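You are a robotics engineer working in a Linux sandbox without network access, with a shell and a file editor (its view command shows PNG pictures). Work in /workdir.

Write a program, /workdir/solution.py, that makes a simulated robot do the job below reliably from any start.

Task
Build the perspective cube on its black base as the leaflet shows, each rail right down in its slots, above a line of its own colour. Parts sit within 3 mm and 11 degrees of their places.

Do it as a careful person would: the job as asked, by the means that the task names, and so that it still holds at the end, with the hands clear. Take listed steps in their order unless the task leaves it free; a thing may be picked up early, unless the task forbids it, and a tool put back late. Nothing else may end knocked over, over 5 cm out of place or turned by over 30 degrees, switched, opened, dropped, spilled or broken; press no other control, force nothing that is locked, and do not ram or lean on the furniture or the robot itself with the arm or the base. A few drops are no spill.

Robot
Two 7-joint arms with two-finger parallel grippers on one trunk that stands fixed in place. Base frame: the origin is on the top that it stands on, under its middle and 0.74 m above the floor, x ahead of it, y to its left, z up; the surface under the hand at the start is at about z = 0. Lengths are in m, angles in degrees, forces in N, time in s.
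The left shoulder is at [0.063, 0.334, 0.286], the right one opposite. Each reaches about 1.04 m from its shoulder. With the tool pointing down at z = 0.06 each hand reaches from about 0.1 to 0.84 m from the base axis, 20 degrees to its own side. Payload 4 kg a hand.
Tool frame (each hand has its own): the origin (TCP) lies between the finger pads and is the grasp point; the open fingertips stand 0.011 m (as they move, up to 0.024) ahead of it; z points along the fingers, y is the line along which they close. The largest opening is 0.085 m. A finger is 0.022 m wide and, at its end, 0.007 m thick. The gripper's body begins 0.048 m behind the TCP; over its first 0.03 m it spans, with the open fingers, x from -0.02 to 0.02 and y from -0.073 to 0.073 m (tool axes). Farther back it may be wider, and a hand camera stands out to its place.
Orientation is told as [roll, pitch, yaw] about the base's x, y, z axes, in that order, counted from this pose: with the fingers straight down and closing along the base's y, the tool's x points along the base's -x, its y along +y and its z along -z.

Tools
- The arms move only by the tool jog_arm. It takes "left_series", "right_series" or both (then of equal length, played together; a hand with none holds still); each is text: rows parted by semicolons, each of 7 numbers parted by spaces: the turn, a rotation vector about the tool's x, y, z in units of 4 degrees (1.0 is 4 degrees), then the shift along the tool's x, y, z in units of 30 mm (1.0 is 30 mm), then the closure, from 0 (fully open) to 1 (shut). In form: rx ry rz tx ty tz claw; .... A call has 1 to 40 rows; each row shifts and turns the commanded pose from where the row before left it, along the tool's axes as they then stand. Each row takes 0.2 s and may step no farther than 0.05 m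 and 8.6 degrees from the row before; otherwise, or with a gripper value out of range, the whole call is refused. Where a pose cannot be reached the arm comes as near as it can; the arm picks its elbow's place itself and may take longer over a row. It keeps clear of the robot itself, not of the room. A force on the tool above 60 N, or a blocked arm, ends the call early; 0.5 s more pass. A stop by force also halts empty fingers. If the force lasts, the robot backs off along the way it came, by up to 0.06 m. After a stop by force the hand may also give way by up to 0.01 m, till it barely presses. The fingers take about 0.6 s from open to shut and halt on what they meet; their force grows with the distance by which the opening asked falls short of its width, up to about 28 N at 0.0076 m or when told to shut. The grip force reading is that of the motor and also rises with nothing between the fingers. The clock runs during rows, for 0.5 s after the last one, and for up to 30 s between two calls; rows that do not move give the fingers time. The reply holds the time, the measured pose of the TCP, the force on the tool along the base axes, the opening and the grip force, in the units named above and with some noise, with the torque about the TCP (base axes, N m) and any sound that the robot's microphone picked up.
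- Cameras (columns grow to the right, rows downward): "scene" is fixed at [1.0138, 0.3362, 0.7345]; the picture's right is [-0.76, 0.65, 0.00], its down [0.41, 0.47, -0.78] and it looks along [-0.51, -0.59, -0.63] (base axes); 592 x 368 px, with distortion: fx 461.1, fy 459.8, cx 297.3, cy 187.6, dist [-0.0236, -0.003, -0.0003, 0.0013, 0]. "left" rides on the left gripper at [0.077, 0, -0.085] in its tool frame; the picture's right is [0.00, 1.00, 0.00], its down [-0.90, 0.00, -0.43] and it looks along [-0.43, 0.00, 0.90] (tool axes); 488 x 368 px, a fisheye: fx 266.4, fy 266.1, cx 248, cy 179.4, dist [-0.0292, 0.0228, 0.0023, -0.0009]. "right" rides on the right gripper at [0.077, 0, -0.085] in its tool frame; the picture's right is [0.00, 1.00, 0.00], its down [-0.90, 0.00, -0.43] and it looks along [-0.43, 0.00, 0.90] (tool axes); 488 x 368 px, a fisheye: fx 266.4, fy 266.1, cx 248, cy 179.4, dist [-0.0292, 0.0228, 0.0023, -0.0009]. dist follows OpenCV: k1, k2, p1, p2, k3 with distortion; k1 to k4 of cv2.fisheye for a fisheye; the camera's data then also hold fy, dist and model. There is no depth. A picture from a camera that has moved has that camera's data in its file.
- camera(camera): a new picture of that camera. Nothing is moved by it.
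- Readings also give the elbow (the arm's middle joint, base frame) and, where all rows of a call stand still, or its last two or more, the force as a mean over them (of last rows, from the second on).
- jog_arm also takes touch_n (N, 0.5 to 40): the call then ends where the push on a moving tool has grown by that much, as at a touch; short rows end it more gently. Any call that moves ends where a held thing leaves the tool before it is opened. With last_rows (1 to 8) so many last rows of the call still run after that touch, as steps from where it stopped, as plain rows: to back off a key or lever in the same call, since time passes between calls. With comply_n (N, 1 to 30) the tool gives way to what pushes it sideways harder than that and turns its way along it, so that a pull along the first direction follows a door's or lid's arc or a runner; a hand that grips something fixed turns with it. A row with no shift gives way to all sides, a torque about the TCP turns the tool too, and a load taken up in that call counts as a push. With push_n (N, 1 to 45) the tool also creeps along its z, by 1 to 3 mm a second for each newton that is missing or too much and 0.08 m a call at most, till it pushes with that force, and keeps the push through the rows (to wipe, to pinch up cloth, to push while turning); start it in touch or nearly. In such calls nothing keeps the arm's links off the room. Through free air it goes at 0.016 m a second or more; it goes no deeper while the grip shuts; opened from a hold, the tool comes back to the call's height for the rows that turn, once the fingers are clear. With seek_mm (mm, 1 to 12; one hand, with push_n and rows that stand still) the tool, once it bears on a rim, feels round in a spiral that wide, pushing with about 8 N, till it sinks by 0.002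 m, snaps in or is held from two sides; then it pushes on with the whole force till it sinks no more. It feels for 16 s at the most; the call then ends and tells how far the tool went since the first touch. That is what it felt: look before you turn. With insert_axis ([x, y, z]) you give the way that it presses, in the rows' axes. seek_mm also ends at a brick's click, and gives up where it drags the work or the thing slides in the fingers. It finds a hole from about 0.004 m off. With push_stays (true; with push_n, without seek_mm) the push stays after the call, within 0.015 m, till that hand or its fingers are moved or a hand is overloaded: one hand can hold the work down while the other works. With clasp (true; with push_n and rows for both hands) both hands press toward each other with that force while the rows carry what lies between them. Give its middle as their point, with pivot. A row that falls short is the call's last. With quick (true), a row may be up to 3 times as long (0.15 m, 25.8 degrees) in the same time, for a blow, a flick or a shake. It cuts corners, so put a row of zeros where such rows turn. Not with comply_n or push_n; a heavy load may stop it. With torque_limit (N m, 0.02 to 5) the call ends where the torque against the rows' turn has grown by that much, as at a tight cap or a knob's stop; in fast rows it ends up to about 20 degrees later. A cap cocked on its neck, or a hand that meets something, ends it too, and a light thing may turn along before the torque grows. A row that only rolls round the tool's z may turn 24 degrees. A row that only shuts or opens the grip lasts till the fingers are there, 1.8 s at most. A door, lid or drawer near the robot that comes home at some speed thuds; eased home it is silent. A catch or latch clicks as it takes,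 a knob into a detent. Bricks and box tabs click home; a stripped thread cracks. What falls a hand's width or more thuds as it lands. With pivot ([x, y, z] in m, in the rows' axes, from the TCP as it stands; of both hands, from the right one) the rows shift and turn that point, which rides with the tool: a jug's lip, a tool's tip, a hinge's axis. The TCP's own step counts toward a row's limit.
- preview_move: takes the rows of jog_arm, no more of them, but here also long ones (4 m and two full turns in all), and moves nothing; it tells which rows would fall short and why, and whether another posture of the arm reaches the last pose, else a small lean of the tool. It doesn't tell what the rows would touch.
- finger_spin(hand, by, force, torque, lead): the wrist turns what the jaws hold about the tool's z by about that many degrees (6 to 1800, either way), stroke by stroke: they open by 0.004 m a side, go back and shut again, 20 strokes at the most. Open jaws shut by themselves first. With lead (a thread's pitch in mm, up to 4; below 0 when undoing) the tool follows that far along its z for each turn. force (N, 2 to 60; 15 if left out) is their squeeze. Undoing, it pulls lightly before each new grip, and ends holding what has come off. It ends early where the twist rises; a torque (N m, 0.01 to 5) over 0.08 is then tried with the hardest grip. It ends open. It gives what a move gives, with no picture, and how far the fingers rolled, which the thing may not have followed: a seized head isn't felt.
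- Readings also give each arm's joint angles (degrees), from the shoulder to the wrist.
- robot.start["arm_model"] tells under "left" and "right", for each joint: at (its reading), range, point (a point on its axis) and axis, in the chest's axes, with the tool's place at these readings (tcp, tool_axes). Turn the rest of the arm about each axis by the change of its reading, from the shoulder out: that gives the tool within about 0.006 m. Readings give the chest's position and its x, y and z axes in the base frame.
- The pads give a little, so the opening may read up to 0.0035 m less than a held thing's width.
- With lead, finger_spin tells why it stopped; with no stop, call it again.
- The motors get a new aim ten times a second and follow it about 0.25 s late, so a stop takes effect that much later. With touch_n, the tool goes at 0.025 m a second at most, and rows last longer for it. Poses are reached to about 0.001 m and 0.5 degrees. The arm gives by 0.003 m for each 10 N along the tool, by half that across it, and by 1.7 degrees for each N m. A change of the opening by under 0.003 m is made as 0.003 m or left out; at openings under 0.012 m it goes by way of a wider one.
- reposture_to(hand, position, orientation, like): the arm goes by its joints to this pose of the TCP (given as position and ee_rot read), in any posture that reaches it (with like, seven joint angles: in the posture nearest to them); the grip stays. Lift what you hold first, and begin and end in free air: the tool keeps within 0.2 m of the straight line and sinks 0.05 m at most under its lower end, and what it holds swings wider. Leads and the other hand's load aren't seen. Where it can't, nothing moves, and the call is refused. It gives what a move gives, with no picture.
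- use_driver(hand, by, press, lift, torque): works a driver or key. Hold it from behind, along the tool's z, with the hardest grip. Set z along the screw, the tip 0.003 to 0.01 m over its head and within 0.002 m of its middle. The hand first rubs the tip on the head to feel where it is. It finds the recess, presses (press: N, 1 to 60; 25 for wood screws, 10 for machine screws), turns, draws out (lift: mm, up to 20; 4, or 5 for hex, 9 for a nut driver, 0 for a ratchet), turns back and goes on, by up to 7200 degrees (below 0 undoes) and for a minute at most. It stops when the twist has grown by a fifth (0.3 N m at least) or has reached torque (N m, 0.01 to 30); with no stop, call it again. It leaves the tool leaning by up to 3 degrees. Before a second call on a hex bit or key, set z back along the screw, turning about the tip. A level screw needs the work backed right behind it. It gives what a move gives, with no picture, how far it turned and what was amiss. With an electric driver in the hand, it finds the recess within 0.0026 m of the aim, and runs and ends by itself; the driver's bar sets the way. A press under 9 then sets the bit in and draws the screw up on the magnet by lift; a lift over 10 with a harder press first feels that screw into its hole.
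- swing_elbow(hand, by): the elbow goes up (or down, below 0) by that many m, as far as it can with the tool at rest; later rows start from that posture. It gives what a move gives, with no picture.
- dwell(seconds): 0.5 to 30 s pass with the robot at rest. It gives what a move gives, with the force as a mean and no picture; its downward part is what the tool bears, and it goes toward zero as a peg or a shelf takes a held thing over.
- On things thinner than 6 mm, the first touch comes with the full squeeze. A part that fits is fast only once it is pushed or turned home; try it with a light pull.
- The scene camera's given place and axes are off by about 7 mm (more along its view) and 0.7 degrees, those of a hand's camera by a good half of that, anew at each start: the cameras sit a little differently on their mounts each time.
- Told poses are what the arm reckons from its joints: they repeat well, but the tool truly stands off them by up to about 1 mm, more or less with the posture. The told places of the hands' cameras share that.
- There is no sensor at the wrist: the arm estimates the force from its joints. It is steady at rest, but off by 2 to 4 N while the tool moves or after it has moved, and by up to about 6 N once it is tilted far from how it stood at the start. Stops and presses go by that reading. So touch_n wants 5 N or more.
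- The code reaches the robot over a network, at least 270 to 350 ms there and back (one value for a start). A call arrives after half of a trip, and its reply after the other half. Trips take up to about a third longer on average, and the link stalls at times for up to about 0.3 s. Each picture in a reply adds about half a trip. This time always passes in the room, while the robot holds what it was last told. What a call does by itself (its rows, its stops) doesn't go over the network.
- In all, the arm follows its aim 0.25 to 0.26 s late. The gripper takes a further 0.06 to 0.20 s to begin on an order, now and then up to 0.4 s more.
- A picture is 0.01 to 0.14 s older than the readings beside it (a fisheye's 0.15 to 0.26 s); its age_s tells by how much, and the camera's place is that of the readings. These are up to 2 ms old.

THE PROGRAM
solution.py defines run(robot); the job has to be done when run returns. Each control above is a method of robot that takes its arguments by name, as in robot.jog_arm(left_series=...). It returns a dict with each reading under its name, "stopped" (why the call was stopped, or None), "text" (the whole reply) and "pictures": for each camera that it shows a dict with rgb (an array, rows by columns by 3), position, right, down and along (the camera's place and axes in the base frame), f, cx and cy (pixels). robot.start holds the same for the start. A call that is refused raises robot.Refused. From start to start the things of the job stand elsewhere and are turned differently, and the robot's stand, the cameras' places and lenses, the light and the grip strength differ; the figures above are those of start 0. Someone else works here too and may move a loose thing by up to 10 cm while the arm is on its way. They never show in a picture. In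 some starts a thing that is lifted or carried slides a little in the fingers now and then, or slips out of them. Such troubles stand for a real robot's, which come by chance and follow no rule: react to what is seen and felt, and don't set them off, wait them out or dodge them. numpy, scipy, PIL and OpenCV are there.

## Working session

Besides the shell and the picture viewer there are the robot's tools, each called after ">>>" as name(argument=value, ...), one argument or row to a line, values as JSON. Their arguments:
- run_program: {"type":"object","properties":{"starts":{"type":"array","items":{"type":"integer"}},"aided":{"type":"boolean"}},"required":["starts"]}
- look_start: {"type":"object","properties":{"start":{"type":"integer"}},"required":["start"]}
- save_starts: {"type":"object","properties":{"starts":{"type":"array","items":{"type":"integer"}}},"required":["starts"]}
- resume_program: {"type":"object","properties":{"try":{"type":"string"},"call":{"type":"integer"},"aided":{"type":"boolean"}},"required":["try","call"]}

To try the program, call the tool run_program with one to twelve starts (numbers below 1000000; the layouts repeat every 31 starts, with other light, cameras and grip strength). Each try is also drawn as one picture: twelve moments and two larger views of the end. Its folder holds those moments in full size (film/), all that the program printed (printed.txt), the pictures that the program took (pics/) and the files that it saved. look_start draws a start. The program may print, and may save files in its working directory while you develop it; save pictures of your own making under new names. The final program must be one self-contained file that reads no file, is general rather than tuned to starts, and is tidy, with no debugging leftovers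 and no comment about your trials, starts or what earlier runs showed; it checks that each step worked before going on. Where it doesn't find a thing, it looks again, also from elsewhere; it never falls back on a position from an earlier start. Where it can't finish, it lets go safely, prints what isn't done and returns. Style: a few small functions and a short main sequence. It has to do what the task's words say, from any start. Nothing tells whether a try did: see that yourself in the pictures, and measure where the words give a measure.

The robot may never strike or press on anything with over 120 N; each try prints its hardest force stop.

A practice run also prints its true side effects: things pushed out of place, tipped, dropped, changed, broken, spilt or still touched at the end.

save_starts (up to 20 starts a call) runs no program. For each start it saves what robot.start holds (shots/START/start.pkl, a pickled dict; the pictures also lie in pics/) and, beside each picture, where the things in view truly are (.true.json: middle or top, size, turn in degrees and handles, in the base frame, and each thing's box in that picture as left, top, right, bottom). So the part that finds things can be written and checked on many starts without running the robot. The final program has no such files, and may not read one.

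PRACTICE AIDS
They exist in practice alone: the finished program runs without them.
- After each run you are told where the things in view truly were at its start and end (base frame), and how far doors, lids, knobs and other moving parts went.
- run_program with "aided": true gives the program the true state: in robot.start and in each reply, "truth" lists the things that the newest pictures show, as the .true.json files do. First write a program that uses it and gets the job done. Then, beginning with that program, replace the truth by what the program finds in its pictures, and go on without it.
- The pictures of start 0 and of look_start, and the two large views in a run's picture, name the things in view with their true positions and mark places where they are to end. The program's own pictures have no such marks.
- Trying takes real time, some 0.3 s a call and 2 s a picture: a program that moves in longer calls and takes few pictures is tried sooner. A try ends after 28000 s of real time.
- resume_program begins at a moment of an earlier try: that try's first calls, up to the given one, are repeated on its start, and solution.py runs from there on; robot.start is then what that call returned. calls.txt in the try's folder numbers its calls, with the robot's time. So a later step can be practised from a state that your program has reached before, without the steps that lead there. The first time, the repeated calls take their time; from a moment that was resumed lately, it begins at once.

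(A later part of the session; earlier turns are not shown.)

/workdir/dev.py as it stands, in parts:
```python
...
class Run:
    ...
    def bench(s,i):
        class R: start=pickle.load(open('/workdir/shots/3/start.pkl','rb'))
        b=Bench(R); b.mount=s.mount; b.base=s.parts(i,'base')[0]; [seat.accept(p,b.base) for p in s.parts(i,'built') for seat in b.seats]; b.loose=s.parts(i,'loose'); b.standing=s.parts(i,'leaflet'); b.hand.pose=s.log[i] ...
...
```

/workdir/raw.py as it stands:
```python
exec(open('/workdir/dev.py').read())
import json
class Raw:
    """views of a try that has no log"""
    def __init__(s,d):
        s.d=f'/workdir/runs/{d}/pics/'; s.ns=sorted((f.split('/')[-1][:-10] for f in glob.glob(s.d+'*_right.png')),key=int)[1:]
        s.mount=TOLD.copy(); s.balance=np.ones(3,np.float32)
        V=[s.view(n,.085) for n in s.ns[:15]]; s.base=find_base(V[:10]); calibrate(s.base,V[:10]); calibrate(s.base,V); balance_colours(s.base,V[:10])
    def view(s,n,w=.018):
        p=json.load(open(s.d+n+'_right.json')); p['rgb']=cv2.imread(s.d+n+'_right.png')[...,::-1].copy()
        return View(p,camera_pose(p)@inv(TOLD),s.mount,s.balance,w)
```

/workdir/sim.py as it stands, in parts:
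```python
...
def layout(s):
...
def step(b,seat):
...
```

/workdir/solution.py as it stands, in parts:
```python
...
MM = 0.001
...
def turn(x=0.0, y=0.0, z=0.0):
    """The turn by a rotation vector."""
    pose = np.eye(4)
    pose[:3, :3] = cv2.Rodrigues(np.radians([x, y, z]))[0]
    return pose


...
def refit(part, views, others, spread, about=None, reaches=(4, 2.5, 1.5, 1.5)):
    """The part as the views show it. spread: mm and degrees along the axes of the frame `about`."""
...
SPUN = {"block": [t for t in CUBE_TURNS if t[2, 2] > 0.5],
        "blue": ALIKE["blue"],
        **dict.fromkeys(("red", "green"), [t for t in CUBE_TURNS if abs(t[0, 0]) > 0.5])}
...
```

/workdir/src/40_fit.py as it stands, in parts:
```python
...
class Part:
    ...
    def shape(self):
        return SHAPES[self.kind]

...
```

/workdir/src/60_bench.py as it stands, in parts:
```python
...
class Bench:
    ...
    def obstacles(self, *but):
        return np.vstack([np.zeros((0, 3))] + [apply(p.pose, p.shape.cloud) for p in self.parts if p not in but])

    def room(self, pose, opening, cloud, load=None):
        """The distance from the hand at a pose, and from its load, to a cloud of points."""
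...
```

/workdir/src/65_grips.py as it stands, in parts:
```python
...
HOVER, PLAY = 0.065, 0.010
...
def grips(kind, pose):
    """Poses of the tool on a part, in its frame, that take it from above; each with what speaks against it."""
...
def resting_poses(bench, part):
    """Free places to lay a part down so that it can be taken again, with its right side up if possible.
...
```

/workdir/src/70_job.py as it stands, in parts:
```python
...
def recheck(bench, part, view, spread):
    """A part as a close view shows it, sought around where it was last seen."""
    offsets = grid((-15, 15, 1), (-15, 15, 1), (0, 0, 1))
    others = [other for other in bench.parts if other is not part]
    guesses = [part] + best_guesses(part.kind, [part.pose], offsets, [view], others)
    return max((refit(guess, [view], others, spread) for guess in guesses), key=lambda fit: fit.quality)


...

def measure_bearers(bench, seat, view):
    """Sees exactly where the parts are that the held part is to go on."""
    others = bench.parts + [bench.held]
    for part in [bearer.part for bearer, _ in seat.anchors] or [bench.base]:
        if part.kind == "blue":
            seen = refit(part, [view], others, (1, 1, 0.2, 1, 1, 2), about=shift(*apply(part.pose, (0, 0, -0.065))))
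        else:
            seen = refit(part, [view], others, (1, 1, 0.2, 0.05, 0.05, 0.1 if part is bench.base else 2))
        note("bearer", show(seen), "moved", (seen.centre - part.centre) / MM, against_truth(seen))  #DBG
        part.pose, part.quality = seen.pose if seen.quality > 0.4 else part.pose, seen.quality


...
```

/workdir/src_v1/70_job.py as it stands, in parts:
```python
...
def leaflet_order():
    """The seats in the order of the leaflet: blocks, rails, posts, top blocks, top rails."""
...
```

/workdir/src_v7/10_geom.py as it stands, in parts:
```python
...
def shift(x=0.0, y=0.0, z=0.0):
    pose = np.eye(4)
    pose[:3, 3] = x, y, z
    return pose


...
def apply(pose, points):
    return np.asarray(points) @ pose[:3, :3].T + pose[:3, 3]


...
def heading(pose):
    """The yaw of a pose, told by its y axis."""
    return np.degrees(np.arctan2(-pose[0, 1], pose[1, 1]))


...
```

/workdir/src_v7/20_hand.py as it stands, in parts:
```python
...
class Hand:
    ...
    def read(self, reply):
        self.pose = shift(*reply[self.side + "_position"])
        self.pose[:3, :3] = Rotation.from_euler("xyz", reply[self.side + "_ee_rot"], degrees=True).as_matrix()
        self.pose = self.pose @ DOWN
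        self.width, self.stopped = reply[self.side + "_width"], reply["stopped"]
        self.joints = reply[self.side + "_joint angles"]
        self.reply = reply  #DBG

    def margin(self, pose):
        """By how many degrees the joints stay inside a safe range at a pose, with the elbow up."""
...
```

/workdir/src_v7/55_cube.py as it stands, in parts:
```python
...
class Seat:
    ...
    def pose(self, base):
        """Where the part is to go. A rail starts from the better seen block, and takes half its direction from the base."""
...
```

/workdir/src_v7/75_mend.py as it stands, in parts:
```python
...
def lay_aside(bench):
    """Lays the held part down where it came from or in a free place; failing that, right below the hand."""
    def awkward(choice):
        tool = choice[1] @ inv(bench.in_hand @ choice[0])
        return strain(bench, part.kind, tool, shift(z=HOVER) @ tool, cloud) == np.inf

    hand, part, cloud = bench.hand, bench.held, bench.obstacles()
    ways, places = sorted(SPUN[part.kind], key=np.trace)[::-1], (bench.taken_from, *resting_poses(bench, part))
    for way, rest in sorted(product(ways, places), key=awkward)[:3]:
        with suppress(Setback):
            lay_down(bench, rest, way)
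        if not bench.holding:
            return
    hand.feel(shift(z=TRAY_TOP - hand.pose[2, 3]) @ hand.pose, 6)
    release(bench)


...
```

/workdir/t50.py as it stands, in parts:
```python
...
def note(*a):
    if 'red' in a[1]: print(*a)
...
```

```bash
cd /workdir && cat > t54.py <<'EOF'
exec(open('sim.py').read().split("if __name__")[0])
for s in (27,4):
  b=layout(s); h=b.hand
  for seat in b.seats[:7]: step(b,seat)
  tg=b.seats[7].pose(b.base); cloud=b.obstacles()
  for c,g in grips('red',tg):
    if c>.1: continue
    t=tg@g; P=[t,shift(z=.03)@t,shift(z=HOVER)@t]
    m=min(map(h.margin,P))
    if m>-25 and heading(t)<0 or m>-25 and s==27 and t[2,0]>0:
        near=min(b.parts,key=lambda p:min(b.room(q,.028,apply(p.pose,p.shape.cloud)) for q in P)+.01*(p.kind=='base'))
        print(s,'yaw %.0f pitch %.0f'%(heading(t),np.degrees(np.arcsin(t[2,0]))),'m',[round(h.margin(p)) for p in P],'room',[round(1e3*b.room(p,.028,cloud)) for p in P],near.kind)
EOF
OMP_NUM_THREADS=1 python3 t54.py
```

```text
27 yaw 90 pitch 20 m [-18, -14, -7] room [11, 41, 50] base
27 yaw 90 pitch 30 m [-22, -14, -8] room [10, 40, 50] base
27 yaw 90 pitch 35 m [-24, -17, -12] room [10, 39, 50] block
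27 yaw 90 pitch 40 m [-24, -19, -15] room [7, 36, 49] block
27 yaw 90 pitch 45 m [-25, -21, -17] room [0, 20, 40] blue
27 yaw 90 pitch 60 m [-24, -24, -22] room [0, 0, 0] block
27 yaw -90 pitch -20 m [-18, -14, -7] room [11, 41, 50] base
27 yaw -90 pitch -30 m [-7, -4, 1] room [10, 33, 50] base
27 yaw -90 pitch -35 m [-1, 1, 5] room [10, 18, 31] blue
27 yaw -90 pitch -40 m [6, 7, 10] room [6, 6, 23] blue
27 yaw -90 pitch -45 m [12, 13, 14] room [0, 2, 8] blue
27 yaw -90 pitch 30 m [-21, -16, -8] room [10, 40, 50] base
27 yaw -90 pitch 35 m [-20, -20, -12] room [10, 39, 50] block
27 yaw -90 pitch 40 m [-20, -22, -15] room [7, 36, 49] block
27 yaw -90 pitch 45 m [-20, -24, -18] room [0, 20, 40] blue
27 yaw -90 pitch 60 m [-20, -23, -24] room [0, 0, 0] block
4 yaw -90 pitch -0 m [-15, -9, -2] room [14, 44, 50] base
4 yaw -90 pitch -10 m [-11, -6, 1] room [13, 43, 50] base
4 yaw -90 pitch -20 m [-4, 0, 6] room [11, 41, 50] base
4 yaw -90 pitch -30 m [6, 8, 12] room [10, 33, 50] base
4 yaw -90 pitch -35 m [11, 13, 16] room [10, 18, 31] blue
4 yaw -90 pitch -40 m [17, 18, 20] room [6, 6, 23] blue
4 yaw -90 pitch -45 m [23, 23, 25] room [0, 2, 8] blue
4 yaw -90 pitch 10 m [-14, -9, -2] room [13, 43, 50] base
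4 yaw -90 pitch 20 m [-10, -6, 0] room [11, 41, 50] base
4 yaw -90 pitch 30 m [-19, -9, -1] room [10, 40, 50] base
4 yaw -90 pitch 35 m [-22, -14, -6] room [10, 39, 50] block
4 yaw -90 pitch 40 m [-23, -17, -10] room [7, 36, 49] block
4 yaw -90 pitch 45 m [-25, -19, -14] room [0, 20, 40] blue
4 yaw -90 pitch 60 m [-23, -24, -21] room [0, 0, 0] block
```

```bash
cd /workdir && cp src_v7/65_grips.py src/65_grips.py && python3 - <<'EOF'
def sub(path, old, new):
    s = open(path).read()
    assert s.count(old) == 1, (path, old, s.count(old))
    open(path, "w").write(s.replace(old, new))
sub("src/75_mend.py", """    ways, places = sorted(SPUN[part.kind], key=np.trace)[::-1], (bench.taken_from, *resting_poses(bench, part))
    for way, rest in sorted(product(ways, places), key=awkward)[:3]:
""", """    one_end_first = [turn(*tilt * bench.in_hand[1, :3]) for tilt in (15, -15, 30, -30)]
    ways = sorted(SPUN[part.kind], key=np.trace, reverse=True) + one_end_first
    for way, rest in sorted(product(ways, (bench.taken_from, *resting_poses(bench, part))), key=awkward)[:3]:
""")
sub("src/70_job.py", "others = [other for other in bench.parts if other is not part]\n    guesses",
    "others = [other for other in bench.parts + [bench.held] if other not in (part, None)]\n    guesses")
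sub("src/70_job.py", '''def measure_bearers(bench, seat, view):
    """Sees exactly where the parts are that the held part is to go on."""''',
'''def measure_bearers(bench, seat, view, knocked):
    """Sees exactly where the parts are that the held part is to go on; a knock may have shifted them."""''')
sub("src/70_job.py", """            seen = refit(part, [view], others, (1, 1, 0.2, 0.05, 0.05, 0.1 if part is bench.base else 2))
""", """            spread = (1, 1, 0.2, 0.05, 0.05, 0.1 if part is bench.base else 2)
            seen = recheck(bench, part, view, spread) if knocked else refit(part, [view], others, spread)
""")
sub("src/70_job.py", "    measure_bearers(bench, seat, view)\n", "    measure_bearers(bench, seat, view, knocked=attempt > 0)\n")
EOF
cat > miss_hook.py <<'EOF'


# practice only: aims the first insertion wrongly
real_way_in, AIM = way_in, {}


def way_in(bench, seat, grip, attempt):
    poses = real_way_in(bench, seat, grip, attempt)
    if seat.name in AIM:
        off = seat.pose(bench.base)[:3, :3] @ AIM.pop(seat.name)
        note("DROPPED aim", off / MM)
        poses = [shift(*off) @ p for p in poses]
    return poses


hook_run = run


def run(robot):
    rng = np.random.default_rng(int(robot.start["pictures"]["right"]["rgb"][::9, ::9].sum()))
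    for seat in leaflet_order():
        if seat.name == "bottom red rail 2" or rng.random() < (0.45 if "rail" in seat.name else 0.25):
            AIM[seat.name] = turn(z=rng.choice([0, 180, 0, 180, 90, -90]))[:3, 0] * 0.004
    hook_run(robot)
EOF
./build.sh && cat miss_hook.py >> solution.py
```

```text
1356 solution.py
```

>>> run_program(
  starts=[151,141,145,142],
  aided=true,
)

```text
start 151: the program ran to its end; ended at 2586 s after 1006 calls; force stops 2, the hardest at 75 N; side effects: none; picture: runs/028_start151/film.png
truly, at the start (base frame, m): corner block middle [0.467, -0.677, 0.029], turned 6.0 degrees; corner block middle [0.34, -0.666, 0.029], turned 81.0 degrees; corner block middle [0.275, -0.682, 0.029], turned 93.0 degrees; corner block middle [0.117, -0.69, 0.025], turned 44.0 degrees; corner block middle [0.409, 0.065, 0.029], turned -119.0 degrees; corner block middle [0.341, 0.052, 0.029], turned -174.0 degrees; corner block middle [0.264, 0.073, 0.029], turned -29.0 degrees; corner block middle [0.142, -0.058, 0.029], turned 163.0 degrees; red rail middle [0.445, -0.552, 0.018], turned -89.0 degrees; red rail middle [0.39, -0.552, 0.018], turned -92.0 degrees; red rail middle [0.335, -0.552, 0.018], turned -88.0 degrees; red rail middle [0.28, -0.552, 0.018], turned -91.0 degrees; green rail middle [0.445, -0.082, 0.018], turned -89.0 degrees; green rail middle [0.39, -0.082, 0.018], turned -92.0 degrees; green rail middle [0.335, -0.082, 0.018], turned -88.0 degrees; green rail middle [0.28, -0.082, 0.018], turned -91.0 degrees
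truly, at the end (base frame, m): corner block middle [0.206, -0.406, 0.048], turned 2.0 degrees; corner block middle [0.377, -0.406, 0.047], turned 91.0 degrees; corner block middle [0.094, -0.259, 0.02], turned 28.0 degrees; corner block middle [0.378, -0.235, 0.217], turned 178.0 degrees; corner block middle [0.378, -0.406, 0.217], turned 89.0 degrees; corner block middle [0.377, -0.236, 0.047], turned 179.0 degrees; corner block middle [0.192, -0.233, 0.059], turned -85.0 degrees; corner block middle [0.144, -0.254, 0.223], turned -84.0 degrees; red rail middle [0.377, -0.321, 0.047], turned 90.0 degrees; red rail middle [0.199, -0.318, 0.054], turned 95.0 degrees; red rail middle [0.378, -0.321, 0.217], turned -90.0 degrees; red rail middle [0.116, -0.208, 0.016], turned 27.0 degrees; green rail middle [0.292, -0.406, 0.048], turned 0.0 degrees; green rail middle [0.291, -0.233, 0.042], turned 178.0 degrees; green rail middle [0.288, -0.405, 0.072], turned -1.0 degrees; green rail middle [0.282, -0.233, 0.064], turned -1.0 degrees
Setback: the block part is no longer there
Setback: bottom red rail 1 is not seen in its place
Setback: post 3 does not go in
Setback: top red rail 2 is not seen in its place
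Setback: the red part is no longer there
Setback: no part was found for top block 1
Setback: the arm did not get there (stopped in row 2 (right hand): the force on the tool passed its limit at 74 N (the readings are from after the stop); the commanded pose is now the measured one)
Setback: the arm did not get there (stopped in row 3 (right hand): the held thing left the tool; the commanded pose is now the measured one)
Setback: the arm did not get there (None)
Setback: the arm did not get there (stopped in row 3 (right hand): the held thing left the tool; the commanded pose is now the measured one)
Setback: the arm did not get there (stopped in row 2 (right hand): the force on the tool passed its limit at 75 N (the readings are from after the stop); the commanded pose is now the measured one)
Setback: the arm did not get there (stopped in row 4 (right hand): the held thing left the tool; the commanded pose is now the measured one)
Setback: the arm did not get there (stopped in row 3 (right hand): the held thing left the tool; the commanded pose is now the measured one)
Setback: post 1 is not seen in its place
Setback: the arm did not get there (None)
Setback: the arm did not get there (stopped in row 3 (right hand): the held thing left the tool; the commanded pose is now the measured one)
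Setback: the fingers did not get hold of the blue part
Setback: the arm did not get there (stopped in row 6 (right hand): the held thing left the tool; the commanded pose is now the measured one)
Not done: bottom block 4, bottom green rail 2, bottom red rail 2, post 1, post 4, top block 1, top block 4, top green rail 1, top green rail 2, top red rail 2

start 141: the program ran to its end; ended at 2204 s after 832 calls; force stops 1, the hardest at 62 N; side effects: none; picture: runs/028_start141/film.png
truly, at the start (base frame, m): corner block middle [0.451, -0.681, 0.029], turned 24.0 degrees; corner block middle [0.355, -0.682, 0.029], turned 5.0 degrees; corner block middle [0.289, -0.701, 0.029], turned -84.0 degrees; corner block middle [0.218, -0.69, 0.029], turned -109.0 degrees; corner block middle [0.478, 0.051, 0.029], turned 7.0 degrees; corner block middle [0.334, 0.075, 0.029], turned 72.0 degrees; corner block middle [0.267, 0.055, 0.029], turned -177.0 degrees; corner block middle [0.15, -0.085, 0.029], turned -97.0 degrees; red rail middle [0.445, -0.552, 0.018], turned -89.0 degrees; red rail middle [0.39, -0.552, 0.018], turned -92.0 degrees; red rail middle [0.335, -0.552, 0.018], turned -88.0 degrees; red rail middle [0.28, -0.552, 0.018], turned -91.0 degrees; green rail middle [0.445, -0.082, 0.018], turned -89.0 degrees; green rail middle [0.39, -0.082, 0.018], turned -92.0 degrees; green rail middle [0.335, -0.082, 0.018], turned -88.0 degrees; green rail middle [0.28, -0.082, 0.018], turned -91.0 degrees
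truly, at the end (base frame, m): corner block middle [0.376, -0.402, 0.047], turned 89.0 degrees; corner block middle [0.205, -0.403, 0.047], turned -1.0 degrees; corner block middle [0.206, -0.232, 0.047], turned -90.0 degrees; corner block middle [0.205, -0.403, 0.217], turned -1.0 degrees; corner block middle [0.375, -0.232, 0.047], turned -180.0 degrees; corner block middle [0.375, -0.232, 0.217], turned -180.0 degrees; corner block middle [0.376, -0.402, 0.217], turned 85.0 degrees; corner block middle [0.206, -0.232, 0.217], turned -90.0 degrees; red rail middle [0.376, -0.317, 0.047], turned 90.0 degrees; red rail middle [0.39, -0.552, 0.018], turned -92.0 degrees; red rail middle [0.205, -0.317, 0.047], turned 90.0 degrees; red rail middle [0.28, -0.552, 0.018], turned -91.0 degrees; green rail middle [0.291, -0.403, 0.047], turned 0.0 degrees; green rail middle [0.291, -0.232, 0.047], turned 0.0 degrees; green rail middle [0.478, 0.051, 0.025], turned 90.0 degrees; green rail middle [0.28, -0.082, 0.018], turned -91.0 degrees
Setback: the fingers did not get hold of the green part
Setback: top green rail 1 is not seen in its place
Setback: the blue part is no longer there
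Setback: the arm did not get there (None)
Setback: the arm did not get there (stopped in row 3 (right hand): the held thing left the tool; the commanded pose is now the measured one)
Setback: the blue part is no longer there
Setback: the arm did not get there (stopped in row 3 (right hand): the held thing left the tool; the commanded pose is now the measured one)
Setback: the arm did not get there (stopped in row 4 (right hand): the held thing left the tool; the commanded pose is now the measured one)
Setback: the arm did not get there (stopped in row 9 (right hand): the force on the tool passed its limit at 62 N (the readings are from after the stop); the commanded pose is now the measured one)
Setback: the arm did not get there (None)
Setback: the arm did not get there (stopped in row 3 (right hand): the held thing left the tool; the commanded pose is now the measured one)
Setback: no part was found for top block 2
Setback: the block part cannot be reached
Setback: no part was found for top block 2
Setback: no part was found for top block 2
Setback: the block part cannot be reached
Setback: the block part cannot be reached
Setback: the block part cannot be reached
Not done: top block 2, top green rail 1, top green rail 2, top red rail 1, top red rail 2

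start 145: the program ran to its end; ended at 2354 s after 881 calls; force stops 3, the hardest at 74 N; side effects: none; picture: runs/028_start145/film.png
truly, at the start (base frame, m): corner block middle [0.414, -0.669, 0.029], turned -72.0 degrees; corner block middle [0.34, -0.705, 0.029], turned -65.0 degrees; corner block middle [0.273, -0.703, 0.029], turned 45.0 degrees; corner block middle [0.195, -0.682, 0.029], turned 174.0 degrees; corner block middle [0.472, 0.042, 0.029], turned 102.0 degrees; corner block middle [0.355, 0.048, 0.029], turned -86.0 degrees; corner block middle [0.257, 0.055, 0.029], turned -168.0 degrees; corner block middle [0.324, 0.164, 0.02], turned 96.0 degrees; red rail middle [0.445, -0.552, 0.018], turned -89.0 degrees; red rail middle [0.39, -0.552, 0.018], turned -92.0 degrees; red rail middle [0.335, -0.552, 0.018], turned -88.0 degrees; red rail middle [0.28, -0.552, 0.018], turned -91.0 degrees; green rail middle [0.445, -0.082, 0.018], turned -89.0 degrees; green rail middle [0.39, -0.082, 0.018], turned -92.0 degrees; green rail middle [0.335, -0.082, 0.018], turned -88.0 degrees; green rail middle [0.28, -0.082, 0.018], turned -91.0 degrees
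truly, at the end (base frame, m): corner block middle [0.377, -0.401, 0.049], turned 90.0 degrees; corner block middle [0.405, -0.401, 0.217], turned 90.0 degrees; corner block middle [0.205, -0.231, 0.217], turned -91.0 degrees; corner block middle [0.205, -0.402, 0.217], turned -2.0 degrees; corner block middle [0.205, -0.402, 0.047], turned -2.0 degrees; corner block middle [0.376, -0.232, 0.047], turned -180.0 degrees; corner block middle [0.376, -0.231, 0.217], turned -177.0 degrees; corner block middle [0.205, -0.232, 0.047], turned -91.0 degrees; red rail middle [0.205, -0.317, 0.047], turned 90.0 degrees; red rail middle [0.376, -0.317, 0.048], turned 90.0 degrees; red rail middle [0.472, 0.041, 0.025], turned -90.0 degrees; red rail middle [0.211, -0.325, 0.071], turned -82.0 degrees; green rail middle [0.289, -0.232, 0.217], turned 0.0 degrees; green rail middle [0.29, -0.402, 0.049], turned 1.0 degrees; green rail middle [0.291, -0.232, 0.047], turned 0.0 degrees; green rail middle [0.298, -0.402, 0.077], turned 3.0 degrees
Setback: the block part is no longer there
Setback: the hand has no room as it holds the green part
Setback: top red rail 2 is not seen in its place
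Setback: top green rail 1 is not seen in its place
Setback: the blue part is no longer there
Setback: the arm did not get there (None)
Setback: the arm did not get there (stopped in row 3 (right hand): the held thing left the tool; the commanded pose is now the measured one)
Setback: the blue part is no longer there
Setback: the arm did not get there (stopped in row 3 (right hand): the held thing left the tool; the commanded pose is now the measured one)
Setback: the green part is no longer there
Setback: the arm did not get there (stopped in row 2 (right hand): the force on the tool passed its limit at 74 N (the readings are from after the stop); the commanded pose is now the measured one)
Setback: the arm did not get there (None)
Setback: the arm did not get there (stopped in row 4 (right hand): the held thing left the tool; the commanded pose is now the measured one)
Setback: the blue part is no longer there
Setback: the arm did not get there (stopped in row 3 (right hand): the held thing left the tool; the commanded pose is now the measured one)
Setback: the arm did not get there (stopped in row 2 (right hand): the force on the tool passed its limit at 74 N (the readings are from after the stop); the commanded pose is now the measured one)
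Setback: the arm did not get there (stopped in row 2 (right hand): the force on the tool passed its limit at 66 N (the readings are from after the stop); the commanded pose is now the measured one)
Setback: the arm did not get there (stopped in row 3 (right hand): the held thing left the tool; the commanded pose is now the measured one)
Setback: the arm did not get there (None)
Setback: the arm did not get there (stopped in row 3 (right hand): the held thing left the tool; the commanded pose is now the measured one)
Not done: post 1, post 2, top block 1, top block 2, top green rail 1, top red rail 1, top red rail 2

start 142: the program ran to its end; ended at 1150 s after 468 calls; force stops 0; side effects: none; picture: runs/028_start142/film.png
truly, at the start (base frame, m): corner block middle [0.49, -0.64, 0.029], turned -51.0 degrees; corner block middle [0.386, -0.617, 0.029], turned -32.0 degrees; corner block middle [0.325, -0.632, 0.029], turned 93.0 degrees; corner block middle [0.245, -0.632, 0.029], turned 174.0 degrees; corner block middle [0.497, 0.089, 0.029], turned -83.0 degrees; corner block middle [0.388, 0.096, 0.029], turned -8.0 degrees; corner block middle [0.325, 0.098, 0.029], turned -175.0 degrees; corner block middle [0.179, 0.127, 0.026], turned -82.0 degrees; red rail middle [0.495, -0.502, 0.018], turned -89.0 degrees; red rail middle [0.44, -0.502, 0.018], turned -92.0 degrees; red rail middle [0.385, -0.502, 0.018], turned -88.0 degrees; red rail middle [0.33, -0.502, 0.018], turned -91.0 degrees; green rail middle [0.495, -0.032, 0.018], turned -89.0 degrees; green rail middle [0.44, -0.032, 0.018], turned -92.0 degrees; green rail middle [0.385, -0.032, 0.018], turned -88.0 degrees; green rail middle [0.33, -0.032, 0.018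], turned -91.0 degrees
truly, at the end (base frame, m): corner block middle [0.426, -0.351, 0.047], turned 90.0 degrees; corner block middle [0.426, -0.351, 0.217], turned 90.0 degrees; corner block middle [0.256, -0.352, 0.217], turned 0.0 degrees; corner block middle [0.426, -0.181, 0.217], turned -180.0 degrees; corner block middle [0.426, -0.181, 0.047], turned -180.0 degrees; corner block middle [0.256, -0.182, 0.047], turned -90.0 degrees; corner block middle [0.256, -0.352, 0.047], turned -1.0 degrees; corner block middle [0.256, -0.181, 0.217], turned -90.0 degrees; red rail middle [0.427, -0.266, 0.217], turned 90.0 degrees; red rail middle [0.426, -0.267, 0.047], turned -90.0 degrees; red rail middle [0.256, -0.267, 0.047], turned 90.0 degrees; red rail middle [0.256, -0.267, 0.217], turned 90.0 degrees; green rail middle [0.34, -0.352, 0.047], turned 0.0 degrees; green rail middle [0.341, -0.181, 0.217], turned -180.0 degrees; green rail middle [0.341, -0.181, 0.047], turned 0.0 degrees; green rail middle [0.342, -0.352, 0.217], turned -180.0 degrees
Setback: the block part is no longer there
Not done: nothing
```

```bash
cd /workdir
for s in 141 145 151; do f=runs/028_start$s/notes.txt; echo "#### $s"; grep -E "^(=====|DROPPED|short|SETBACK)" $f | awk '/=====/{if(d)print l; l=substr($0,7); d=0; next} /DROPPED/{d=1; l=l" aim"substr($0,12)} /short/{l=l" "$2} /SETBACK/{l=l" SB:"substr($0,9,30)}' | tr -s ' '; done; f=runs/028_start141/notes.txt; n=$(grep -n "SETBACK top green rail 1" $f | head -1 | cut -d: -f1); sed -n "$((n-45)),$((n+52))p" $f | grep -v -E "^(jog|look|again (green|red|block.* 4[0-9.]* ?\]))" | cut -c1-150 | tr -s ' '
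```

```text
#### 141
bottom red rail 2 aim [ 4. -0.01 0. ] 27.8 -0.7
top green rail 1 aim [ 4. -0. 0.] -6.5 SB:top green rail 1 is not seen i
#### 145
bottom green rail 2 aim [-4. -0. 0.] 13.5 SB:the hand has no room as it hol 1.4
bottom red rail 2 aim [-4. 0. 0.] 28.7 -0.7
top block 2 aim [4. 0. 0.] 13.2 -0.7
top red rail 2 aim [-0. -4. 0.] -5.8 SB:top red rail 2 is not seen in 
#### 151
bottom block 1 aim [ 0. -4. 0.] 13.7 13.4 -0.2
bottom block 2 aim [ 0. -4. 0.] 13.4 -0.4
bottom green rail 2 aim [-0.01 -4. 0. ] 27.4 -2.3
bottom red rail 1 aim [ 0.01 -4. 0. ] -0.9 SB:bottom red rail 1 is not seen 
bottom red rail 2 aim [4. 0. 0.] 28.3 -0.4
post 3 aim [4. 0. 0.] 13.6 12.6 11.7 12.3 SB:post 3 does not go in 12.5
top block 3 aim [ 4. -0.02 0. ] 12.3 12.7 -0.8
top green rail 1 aim [-4. 0.03 0. ] 13.1 -0.7
top green rail 2 aim [-4. 0. 0.] 13.1 -2.8
top red rail 1 aim [-0.02 -4. 0. ] 12.3 -3.1
top red rail 2 aim [ 4. -0.02 0. ] -9.6 SB:top red rail 2 is not seen in 
again blue [ 205. -403.2 133. ] yaw -0.1 tilt 0.1 q0.85 moved 0.8 4
again blue [ 375.7 -403.2 133.1] yaw 90.4 tilt 0.1 q0.81 moved 1.0 4
again blue [ 374.5 -233.1 132.6] yaw 179.7 tilt 0.1 q0.86 moved 0.6 4
again blue [ 206.2 -232.5 133.2] yaw -92.7 tilt 0.3 q0.74 moved 1.2 4
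again block [ 205.1 -403.4 217. ] yaw -0.4 tilt 0.4 q0.82 moved 0.5 3
again block [ 376.2 -403.4 217.1] yaw 89.8 tilt 0.4 q0.82 moved 0.3 3
again block [ 375.1 -233.1 216.8] yaw 179.9 tilt 0.2 q0.78 moved 0.5 4
again block [ 206.3 -232.5 217.1] yaw -90.7 tilt 0.2 q0.80 moved 0.3 3
found red [ 389.5 -552.5 16.4] yaw 88.0 tilt 0.0 q0.71 TRUTH err [-0.5 -0.5 -1.6] yaw -0.0 tilt 0
found red [ 279.5 -552.4 17.5] yaw 89.0 tilt 0.0 q0.81 TRUTH err [-0.5 -0.4 -0.5] yaw 0.0 tilt 0
found green [279.7 -82.3 17.7] yaw 89.0 tilt 0.0 q0.72 TRUTH err [-0.3 -0.3 -0.3] yaw 0.0 tilt 0
found green [412.7 -73.5 17. ] yaw 87.9 tilt 0.0 q0.70 TRUTH err [-0.3 -0.5 -1. ] yaw -0.1 tilt 0
===== top green rail 1
chose green [412.7 -73.5 17. ] yaw 87.9 tilt 0.0 q0.70 cost 1.2 pitch -0 yaw -180 tips [-0. 0. -6.]
pick green [412.9 -72.5 16.5] yaw 88.0 tilt 0.1 q0.68 was green [412.7 -73.5 17. ] yaw 87.9 tilt 0.0 q0.70 TRUTH err [-0.1 0.5 -1.5] yaw -0.0 tilt 
hold q0.65 (0.65) slid [ 0.6 0.09 -0.97] [-0.05 0.03 0.09] TRUTH err [-0.6 -0.5 -0. ] yaw 0.2 tilt 1
bearer block [ 205.3 -403.2 217.2] yaw 0.4 tilt 0.0 q0.36 moved [-0.21 -0. 0.01] TRUTH err [ 0.3 -0.2 0.2] yaw 0.4 tilt 0
bearer block [ 376. -403.7 217.2] yaw 89.9 tilt 0.0 q0.65 moved [ 0.02 -0.2 0.01] TRUTH err [ 0. -0.7 0.2] yaw -0.1 tilt 0
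DROPPED aim [ 4. -0. 0.]
short -6.5
placed green [ 294.7 -403.4 210.3] yaw 178.2 tilt 0.2 q0.22 moved [-0.1 0.07 -0.5 ] TRUTH err [ -2.3 -3.4 129.3] yaw -6.8 tilt 15
SETBACK top green rail 1 is not seen in its place
base again base [ 289.7 -317.9 27.1] yaw 0.0 tilt 0.0 q0.87 base [ 283.4 -318. 27. ] yaw -0.2 tilt 0.0 q0.63
again blue [ 205. -403.3 132.8] yaw 0.2 tilt 0.1 q0.85 moved 0.6 4
again blue [ 380.6 -402.2 133.9] yaw 85.6 tilt 2.5 q0.44 moved 5.3 4
again blue [ 374.7 -233.1 132.3] yaw -179.7 tilt 0.2 q0.73 moved 0.3 4
again blue [ 206. -232.9 133.2] yaw -89.6 tilt 0.1 q0.80 moved 1.0 4
again block [ 204.7 -403.6 217. ] yaw -0.3 tilt 0.6 q0.86 moved 1.0 4
again block [ 377.3 -403.1 219. ] yaw 87.4 tilt 4.5 q0.30 moved 2.3 4
again block [ 375.2 -232.9 216.8] yaw 179.9 tilt 0.4 q0.77 moved 0.4 4
again block [ 206.4 -232.4 217.1] yaw -90.7 tilt 0.2 q0.82 moved 0.4 3
found blue [ 380.6 -402.2 133.9] yaw 85.6 tilt 0.0 q0.44 
found red [ 389.4 -552.8 17. ] yaw 87.9 tilt 0.0 q0.75 TRUTH err [-0.6 -0.8 -1. ] yaw -0.1 tilt 0
found red [ 279.2 -552.7 17.2] yaw 89.1 tilt 0.0 q0.75 TRUTH err [-0.8 -0.7 -0.8] yaw 0.1 tilt 0
found green [279.7 -82.3 17.8] yaw 88.9 tilt 0.0 q0.78 TRUTH err [-0.3 -0.3 -0.2] yaw -0.1 tilt 0
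===== post 2
chose blue [ 380.6 -402.2 133.9] yaw 85.6 tilt 0.0 q0.44 cost 15.5 pitch 30 yaw 90 tips [ -5.2 -0. -18. ]
rearrange blue [ 380.6 -402.2 133.9] yaw 85.6 tilt 0.0 q0.44 to blue [445.1 -82.5 18. ] yaw 153.4 tilt 90.0 q0.00
```

```bash
cd /workdir && ls && cat build.sh && wc -l src/*.py && cat src/10_geom.py src/15_shapes.py src/20_hand.py
```

```text
__pycache__
a.txt
b.txt
build.sh
cal.pkl
cal0.pkl
cal0.py
dev.py
dims.py
drop_hook.py
ev.sh
fail_hook.py
final_v1.py
final_v2.py
final_v3.py
keep
lib0.py
miss_hook.py
mont.py
pics
raw.py
rep.sh
resume.py
runs
shots
sim.py
solution.py
src
src_v1
src_v2
src_v3
src_v4
src_v5
src_v6
src_v7
start0
t1.py
t10.py
t11.py
t12.py
t13.py
t14.py
t15.py
t16.py
t17.py
t18.py
t19.py
t2.py
t20.py
t21.py
t22.py
t23.py
t24.py
t25.py
t26.py
t27.py
t28.py
t29.py
t3.py
t30.py
t31.py
t32.py
t33.py
t34.py
t35.py
t36.py
t37.py
t38.py
t39.py
t4.py
t40.py
t41.py
t42.py
t43.py
t44.py
t45.py
t46.py
t47.py
t48.py
t49.py
t5.py
t50.py
t51.py
t52.py
t53.py
t54.py
t6.py
t7.py
t8.py
t9.py
v
vis0.py
x1.py
x2.py
#!/bin/bash
# build.sh [final | drop RATE]
cd /workdir
if [ "$1" = final ]; then cat src/[0-8]*.py | grep -v '#DBG' > solution.py; else cat src/*.py > solution.py; fi
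if [ "$1" = drop ]; then cat drop_hook.py >> solution.py; echo "DROP_RATE = $2" >> solution.py; fi
python3 -m py_compile solution.py && wc -l solution.py
   79 src/10_geom.py
   85 src/15_shapes.py
   95 src/20_hand.py
   97 src/30_view.py
  123 src/40_fit.py
  171 src/50_find.py
   59 src/55_cube.py
  184 src/60_bench.py
   94 src/65_grips.py
  149 src/70_job.py
  110 src/75_mend.py
   48 src/80_main.py
   62 src/90_debug.py
 1356 total
"""Builds the perspective cube with the right arm, guided by that arm's hand camera.

The left arm only helps to turn over a rail that has fallen on its side.
Poses are 4 x 4 matrices in the base frame; lengths are in m and angles in degrees.
"""
from contextlib import suppress
from dataclasses import dataclass
from functools import cached_property
from itertools import combinations, product

import cv2
import numpy as np
from scipy import ndimage
from scipy.spatial.transform import Rotation

MM = 0.001
inv = np.linalg.inv
norm = np.linalg.norm


class Setback(Exception):
    """A step did not work; the caller may look again and retry."""


# ---------------------------------------------------------------- poses

def unit(vectors):
    return vectors / np.maximum(norm(vectors, axis=-1, keepdims=True), 1e-12)


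def shift(x=0.0, y=0.0, z=0.0):
    pose = np.eye(4)
    pose[:3, 3] = x, y, z
    return pose


def turn(x=0.0, y=0.0, z=0.0):
    """The turn by a rotation vector."""
    pose = np.eye(4)
    pose[:3, :3] = cv2.Rodrigues(np.radians([x, y, z]))[0]
    return pose


def twist(six):
    return shift(*six[:3]) @ turn(*six[3:])


def rotvec(pose):
    return Rotation.from_matrix(pose[:3, :3]).as_rotvec(degrees=True)


def apply(pose, points):
    return np.asarray(points) @ pose[:3, :3].T + pose[:3, 3]


def gap(a, b):
    """Distance and angle between two poses."""
    return norm(a[:3, 3] - b[:3, 3]), norm(rotvec(inv(a) @ b))


def heading(pose):
    """The yaw of a pose, told by its y axis."""
    return np.degrees(np.arctan2(-pose[0, 1], pose[1, 1]))


def angle(cosine):
    return np.degrees(np.arccos(np.clip(cosine, -1, 1)))


def level(pose, within=6):
    """The pose set exactly level, if one of its axes is that near to the vertical."""
    axis = pose[:3, np.abs(pose[2, :3]).argmax()]
    axis = axis * np.sign(axis[2])
    if angle(axis[2]) > within:
        return pose
    return shift(*pose[:3, 3]) @ turn(*np.degrees(np.cross(axis, (0, 0, 1)))) @ shift(*-pose[:3, 3]) @ pose


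DOWN = turn(y=180)


# ---------------------------------------------------------------- shapes (sizes in mm)

def box(x, y, z):
    """Two opposite corners of a box. Each size is a range, or a half size about the middle."""
    return MM * np.array([(-s, s) if np.isscalar(s) else sorted(s) for s in (x, y, z)]).T


def box_edges(corners):
    pairs = combinations(sorted(set(product(*corners.T))), 2)
    return [np.array(pair) for pair in pairs if np.count_nonzero(np.subtract(*pair)) == 1]


def chain(*points):
    return [MM * np.array(pair) for pair in zip(points, points[1:])]


def distances(points, pose, boxes):
    """How far each point is from the nearest of the boxes at a pose."""
    local, boxes = apply(inv(pose), points).T, np.array(boxes)[..., None]
    return norm(np.maximum(np.maximum(boxes[:, 0] - local, local - boxes[:, 1]), 0), axis=1).min(axis=0)


class Shape:
    """Boxes that fill a thing, a cloud of points in them, and points along its edges."""

    def __init__(self, boxes, edges, spacing):
        self.boxes, self.half = boxes, np.abs(boxes).max(axis=(0, 1))
        self.cloud = np.vstack([list(product(*(np.linspace(a, b, 2 + int((b - a) / (9 * MM))) for a, b in c.T)))
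                                for c in boxes])
        runs = [np.linspace(a, b, 2 + max(2, int(norm(b - a) / (spacing * MM)))) for a, b in edges]
        self.points = np.vstack([run[1:-1] for run in runs])
        self.directions = np.vstack([[unit(run[1] - run[0])] * (len(run) - 2) for run in runs])


def block_shape(h=19.9, hole=5.5, slot=4.5, back=9.8, floor=-8):
    """A cube with a hole above and below, and open slots toward its x and its y."""
    side = chain((-h, -h, h), (h, -h, h), (h, -slot, h), (back, -slot, h), (back, slot, h), (h, slot, h), (h, h, h))
    side += chain((h, -slot, h), (h, -slot, floor), (h, slot, floor), (h, slot, h))
    edges = [e for e in box_edges(box(h, h, h)) if e[0, 2] < 0] + side + [e[:, [1, 0, 2]] for e in side]
    edges += box_edges(box(hole, hole, (h, h))) + box_edges(box(hole, hole, (-h, -h)))
    return Shape([box(h, h, h)], edges, spacing=2)


def plain_shape(*boxes):
    return Shape(boxes, [e for corners in boxes for e in box_edges(corners)], spacing=2.5)


def post_shape(h=8.85, end=65, tenon=5.2, taper=76, tip=3.5, top=79):
    """A bar along z with a tapered tenon at each end."""
    edges = box_edges(box(h, h, end))
    for s in (1, -1):
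        edges += box_edges(box(tenon, tenon, (s * end, s * end))) + box_edges(box(tip, tip, (s * top, s * top)))
        for x, y in product((1, -1), repeat=2):
            edges += chain(*((x * w, y * w, s * z) for w, z in ((tenon, end), (tenon, taper), (tip, top))))
    return Shape([box(h, h, end), box(tenon, tenon, taper), box(tip, tip, top)], edges, spacing=2.5)


def base_shape(h=125, line=3.75):
    """The plate, about the middle of its top, with its pegs and its coloured lines."""
    pegs = [box((x - 5, x + 5), (y - 5, y + 5), (0, 12)) for x, y in product((-PITCH, PITCH), repeat=2)]
    lines = [e for y in (PITCH - line, PITCH + line) for s in (1, -1) for e in chain((-76, s * y, 0), (76, s * y, 0))]
    return Shape([box(h, h, (-17, 0))] + pegs, lines + [e[:, [1, 0, 2]] for e in lines], spacing=3)


def fingertip(opening):
    """How far the fingertips stand ahead of the tool's origin; they swing on links."""
    return np.sqrt(0.057 ** 2 - (opening / 2 - 0.006) ** 2) - 0.0327


def finger_boxes(opening):
    """Fingers and palm in the tool's frame."""
    y, tip = opening / 2 / MM, fingertip(opening) / MM
    finger = [(11, 8, tip - 14, tip), (11, 15, tip - 38, tip - 14), (20, 31, -48, tip - 38)]
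    palm = box(20, 73, (-110, -48))
    return [box(x, (s * y, s * (y + thick)), (a, b)) for x, thick, a, b in finger for s in (1, -1)] + [palm]


PITCH = 85
WRIST_BOXES = [box((-60, 38), 38, (-125, -66)), box((38, 93), 16, (-112, -79)), box((38, 82), 47, (-157, -112)),
               box((38, 66), 47, (-172, -157)), box(45, 45, (-350, -112))]
RAIL = plain_shape(box(64, 9, 9), box((64, 74), 4, 7), box((-74, -64), 4, 7))
SHAPES = {"base": base_shape(), "block": block_shape(), "red": RAIL, "green": RAIL, "blue": post_shape(),
          "rack": plain_shape(box(22.5, 62.5, 8.5)), "leaflet": plain_shape(box(2, 215, 150))}


# ---------------------------------------------------------------- the arm

class Hand:
    """One arm. It moves in arcs about its shoulder, so the wrist never winds up."""

    OPEN = 0.0853

    def __init__(self, robot, side):
        self.robot, self.side, self.opening = robot, side, self.OPEN
        model = robot.start["arm_model"][side]
        joints = np.vstack([model["point"][1::2], model["tcp"]]) + robot.start["chest position"]
        self.shoulder, self.links = joints[0], norm(np.diff(joints, axis=0), axis=1)
        self.read(robot.start)

    def read(self, reply):
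        self.pose = shift(*reply[self.side + "_position"])
        self.pose[:3, :3] = Rotation.from_euler("xyz", reply[self.side + "_ee_rot"], degrees=True).as_matrix()
        self.pose = self.pose @ DOWN
        self.width, self.stopped = reply[self.side + "_width"], reply["stopped"]
        self.joints = reply[self.side + "_joint angles"]
        self.reply = reply  #DBG

    def margin(self, pose):
        """By how many degrees the joints stay inside a safe range at a pose, with the elbow up."""
        upper, fore, hand = self.links
        reach = apply(pose, (0, 0, -hand)) - self.shoulder
        span, along = norm(reach), unit(reach)
        bend = angle((span ** 2 - upper ** 2 - fore ** 2) / (2 * upper * fore))
        rise = np.radians(angle((span ** 2 + fore ** 2 - upper ** 2) / (2 * span * fore)))
        left = unit(np.cross((0, 0, 1), along))
        forearm = np.cos(rise) * along - np.sin(rise) * np.cross(along, left)
        hinge, flex = unit(np.cross(forearm, pose[:3, 2])), angle(forearm @ pose[:3, 2])
        return min(bend - 24, 2 * (143 - bend), flex - 10, 110 - flex,
                   100 - angle(hinge @ left), angle(hinge @ pose[:3, 1]) - 25)

    def to_polar(self, pose):
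        """Bearing and distance from the shoulder, height, wrist turn (0 to 360) and tilt."""
        x, y = pose[:2, 3] - self.shoulder[:2]
        bearing, yaw = np.degrees(np.arctan2(y, x)), heading(pose)
        return np.r_[bearing, np.hypot(x, y), pose[2, 3], (yaw - bearing) % 360, rotvec(turn(z=-yaw) @ pose @ DOWN)]

    def from_polar(self, bearing, distance, height, wrist=180.0, *tilt):
        return (shift(*self.shoulder[:2], height) @ turn(z=bearing) @ shift(distance)
                @ turn(z=wrist) @ turn(*tilt) @ DOWN)

    def path(self, start, end, pace=1.0):
        """Poses from start to end, one for each row; they slow down toward the end."""
        a, b = self.to_polar(start), self.to_polar(end)
        b[3] += 360 * round((a[3] - b[3]) / 360) * (gap(start, end)[1] < 20)
        coarse = [self.from_polar(*(a + s * (b - a))) for s in np.linspace(0, 1, 9)]
        rows = 8 * max(max(d / 0.045, t / 8) for d, t in map(gap, coarse, coarse[1:])) / pace
        left = [r for r in np.r_[0, 0.12, 0.5 + np.arange(rows)] if r < rows - 0.05 or r == 0]
        return [self.from_polar(*(b + r / max(rows, 1e-6) * (a - b))) for r in left[::-1]]

    def play(self, poses, **options):
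        steps, claw = [inv(a) @ b for a, b in zip([self.pose] + poses, poses)], 1 - self.opening / self.OPEN
        rows = [" ".join("%.5f" % v for v in (*rotvec(s) / 4, *s[:3, 3] / 0.03, claw)) for s in steps]
        for first in range(0, len(rows), 40):
            self.read(self.robot.jog_arm(**{self.side + "_series": ";".join(rows[first:first + 40])}, **options))
            if self.stopped:
                break
        note("jog", len(rows), options, "off", apply(inv(poses[-1]), self.pose[:3, 3]) / MM, rotvec(inv(poses[-1]) @ self.pose), "w %.1f" % (self.width / MM), "F", self.reply[self.side + "_contact_force"], "J", np.round(self.reply[self.side + "_joint angles"]).astype(int), self.stopped)  #DBG

    def move(self, *goals, pace=1.0):
        """Moves through free air, comes to rest and checks that it got there."""
        self.play([p for a, b in zip((self.pose,) + goals, goals) for p in self.path(a, b, pace)] + [goals[-1]] * 2)
        if gap(self.pose, goals[-1])[0] > 2 * MM and not self.stopped:
            self.play(self.path(self.pose, goals[-1]) + [goals[-1]] * 2)
        distance, turned = gap(self.pose, goals[-1])
        if self.stopped or distance > 6 * MM or turned > 3:
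            raise Setback("the arm did not get there (%s)" % self.stopped)

    def feel(self, goal, force):
        """Moves slowly toward a pose until it meets that force; returns how far it fell short."""
        self.play(self.path(self.pose, goal, pace=0.08), touch_n=force)
        return gap(self.pose, goal)[0]

    def set_opening(self, opening):
        self.opening = opening
        self.play([self.pose] * 3)

    def swing(self, pose):
        """Goes by the joints to a pose high in free air, and arrives with the elbow upright."""
        bearing, _, _, wrist, *_ = self.to_polar(pose).tolist()
        orientation = Rotation.from_matrix((pose @ DOWN)[:3, :3]).as_euler("xyz", degrees=True)
        try:
            self.read(self.robot.reposture_to(
                hand=self.side, position=pose[:3, 3].tolist(), orientation=orientation.tolist(),
                like=[bearing, 10, 0, 85, 0, 85, wrist - 180]))
        except self.robot.Refused:
            note("SWING REFUSED")  #DBG
            self.read(self.robot.swing_elbow(hand=self.side, by=0.3))
        note("jog swing J", np.round(self.joints).astype(int), "off %.1f" % (gap(self.pose, pose)[0] / MM), self.stopped)  #DBG
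```

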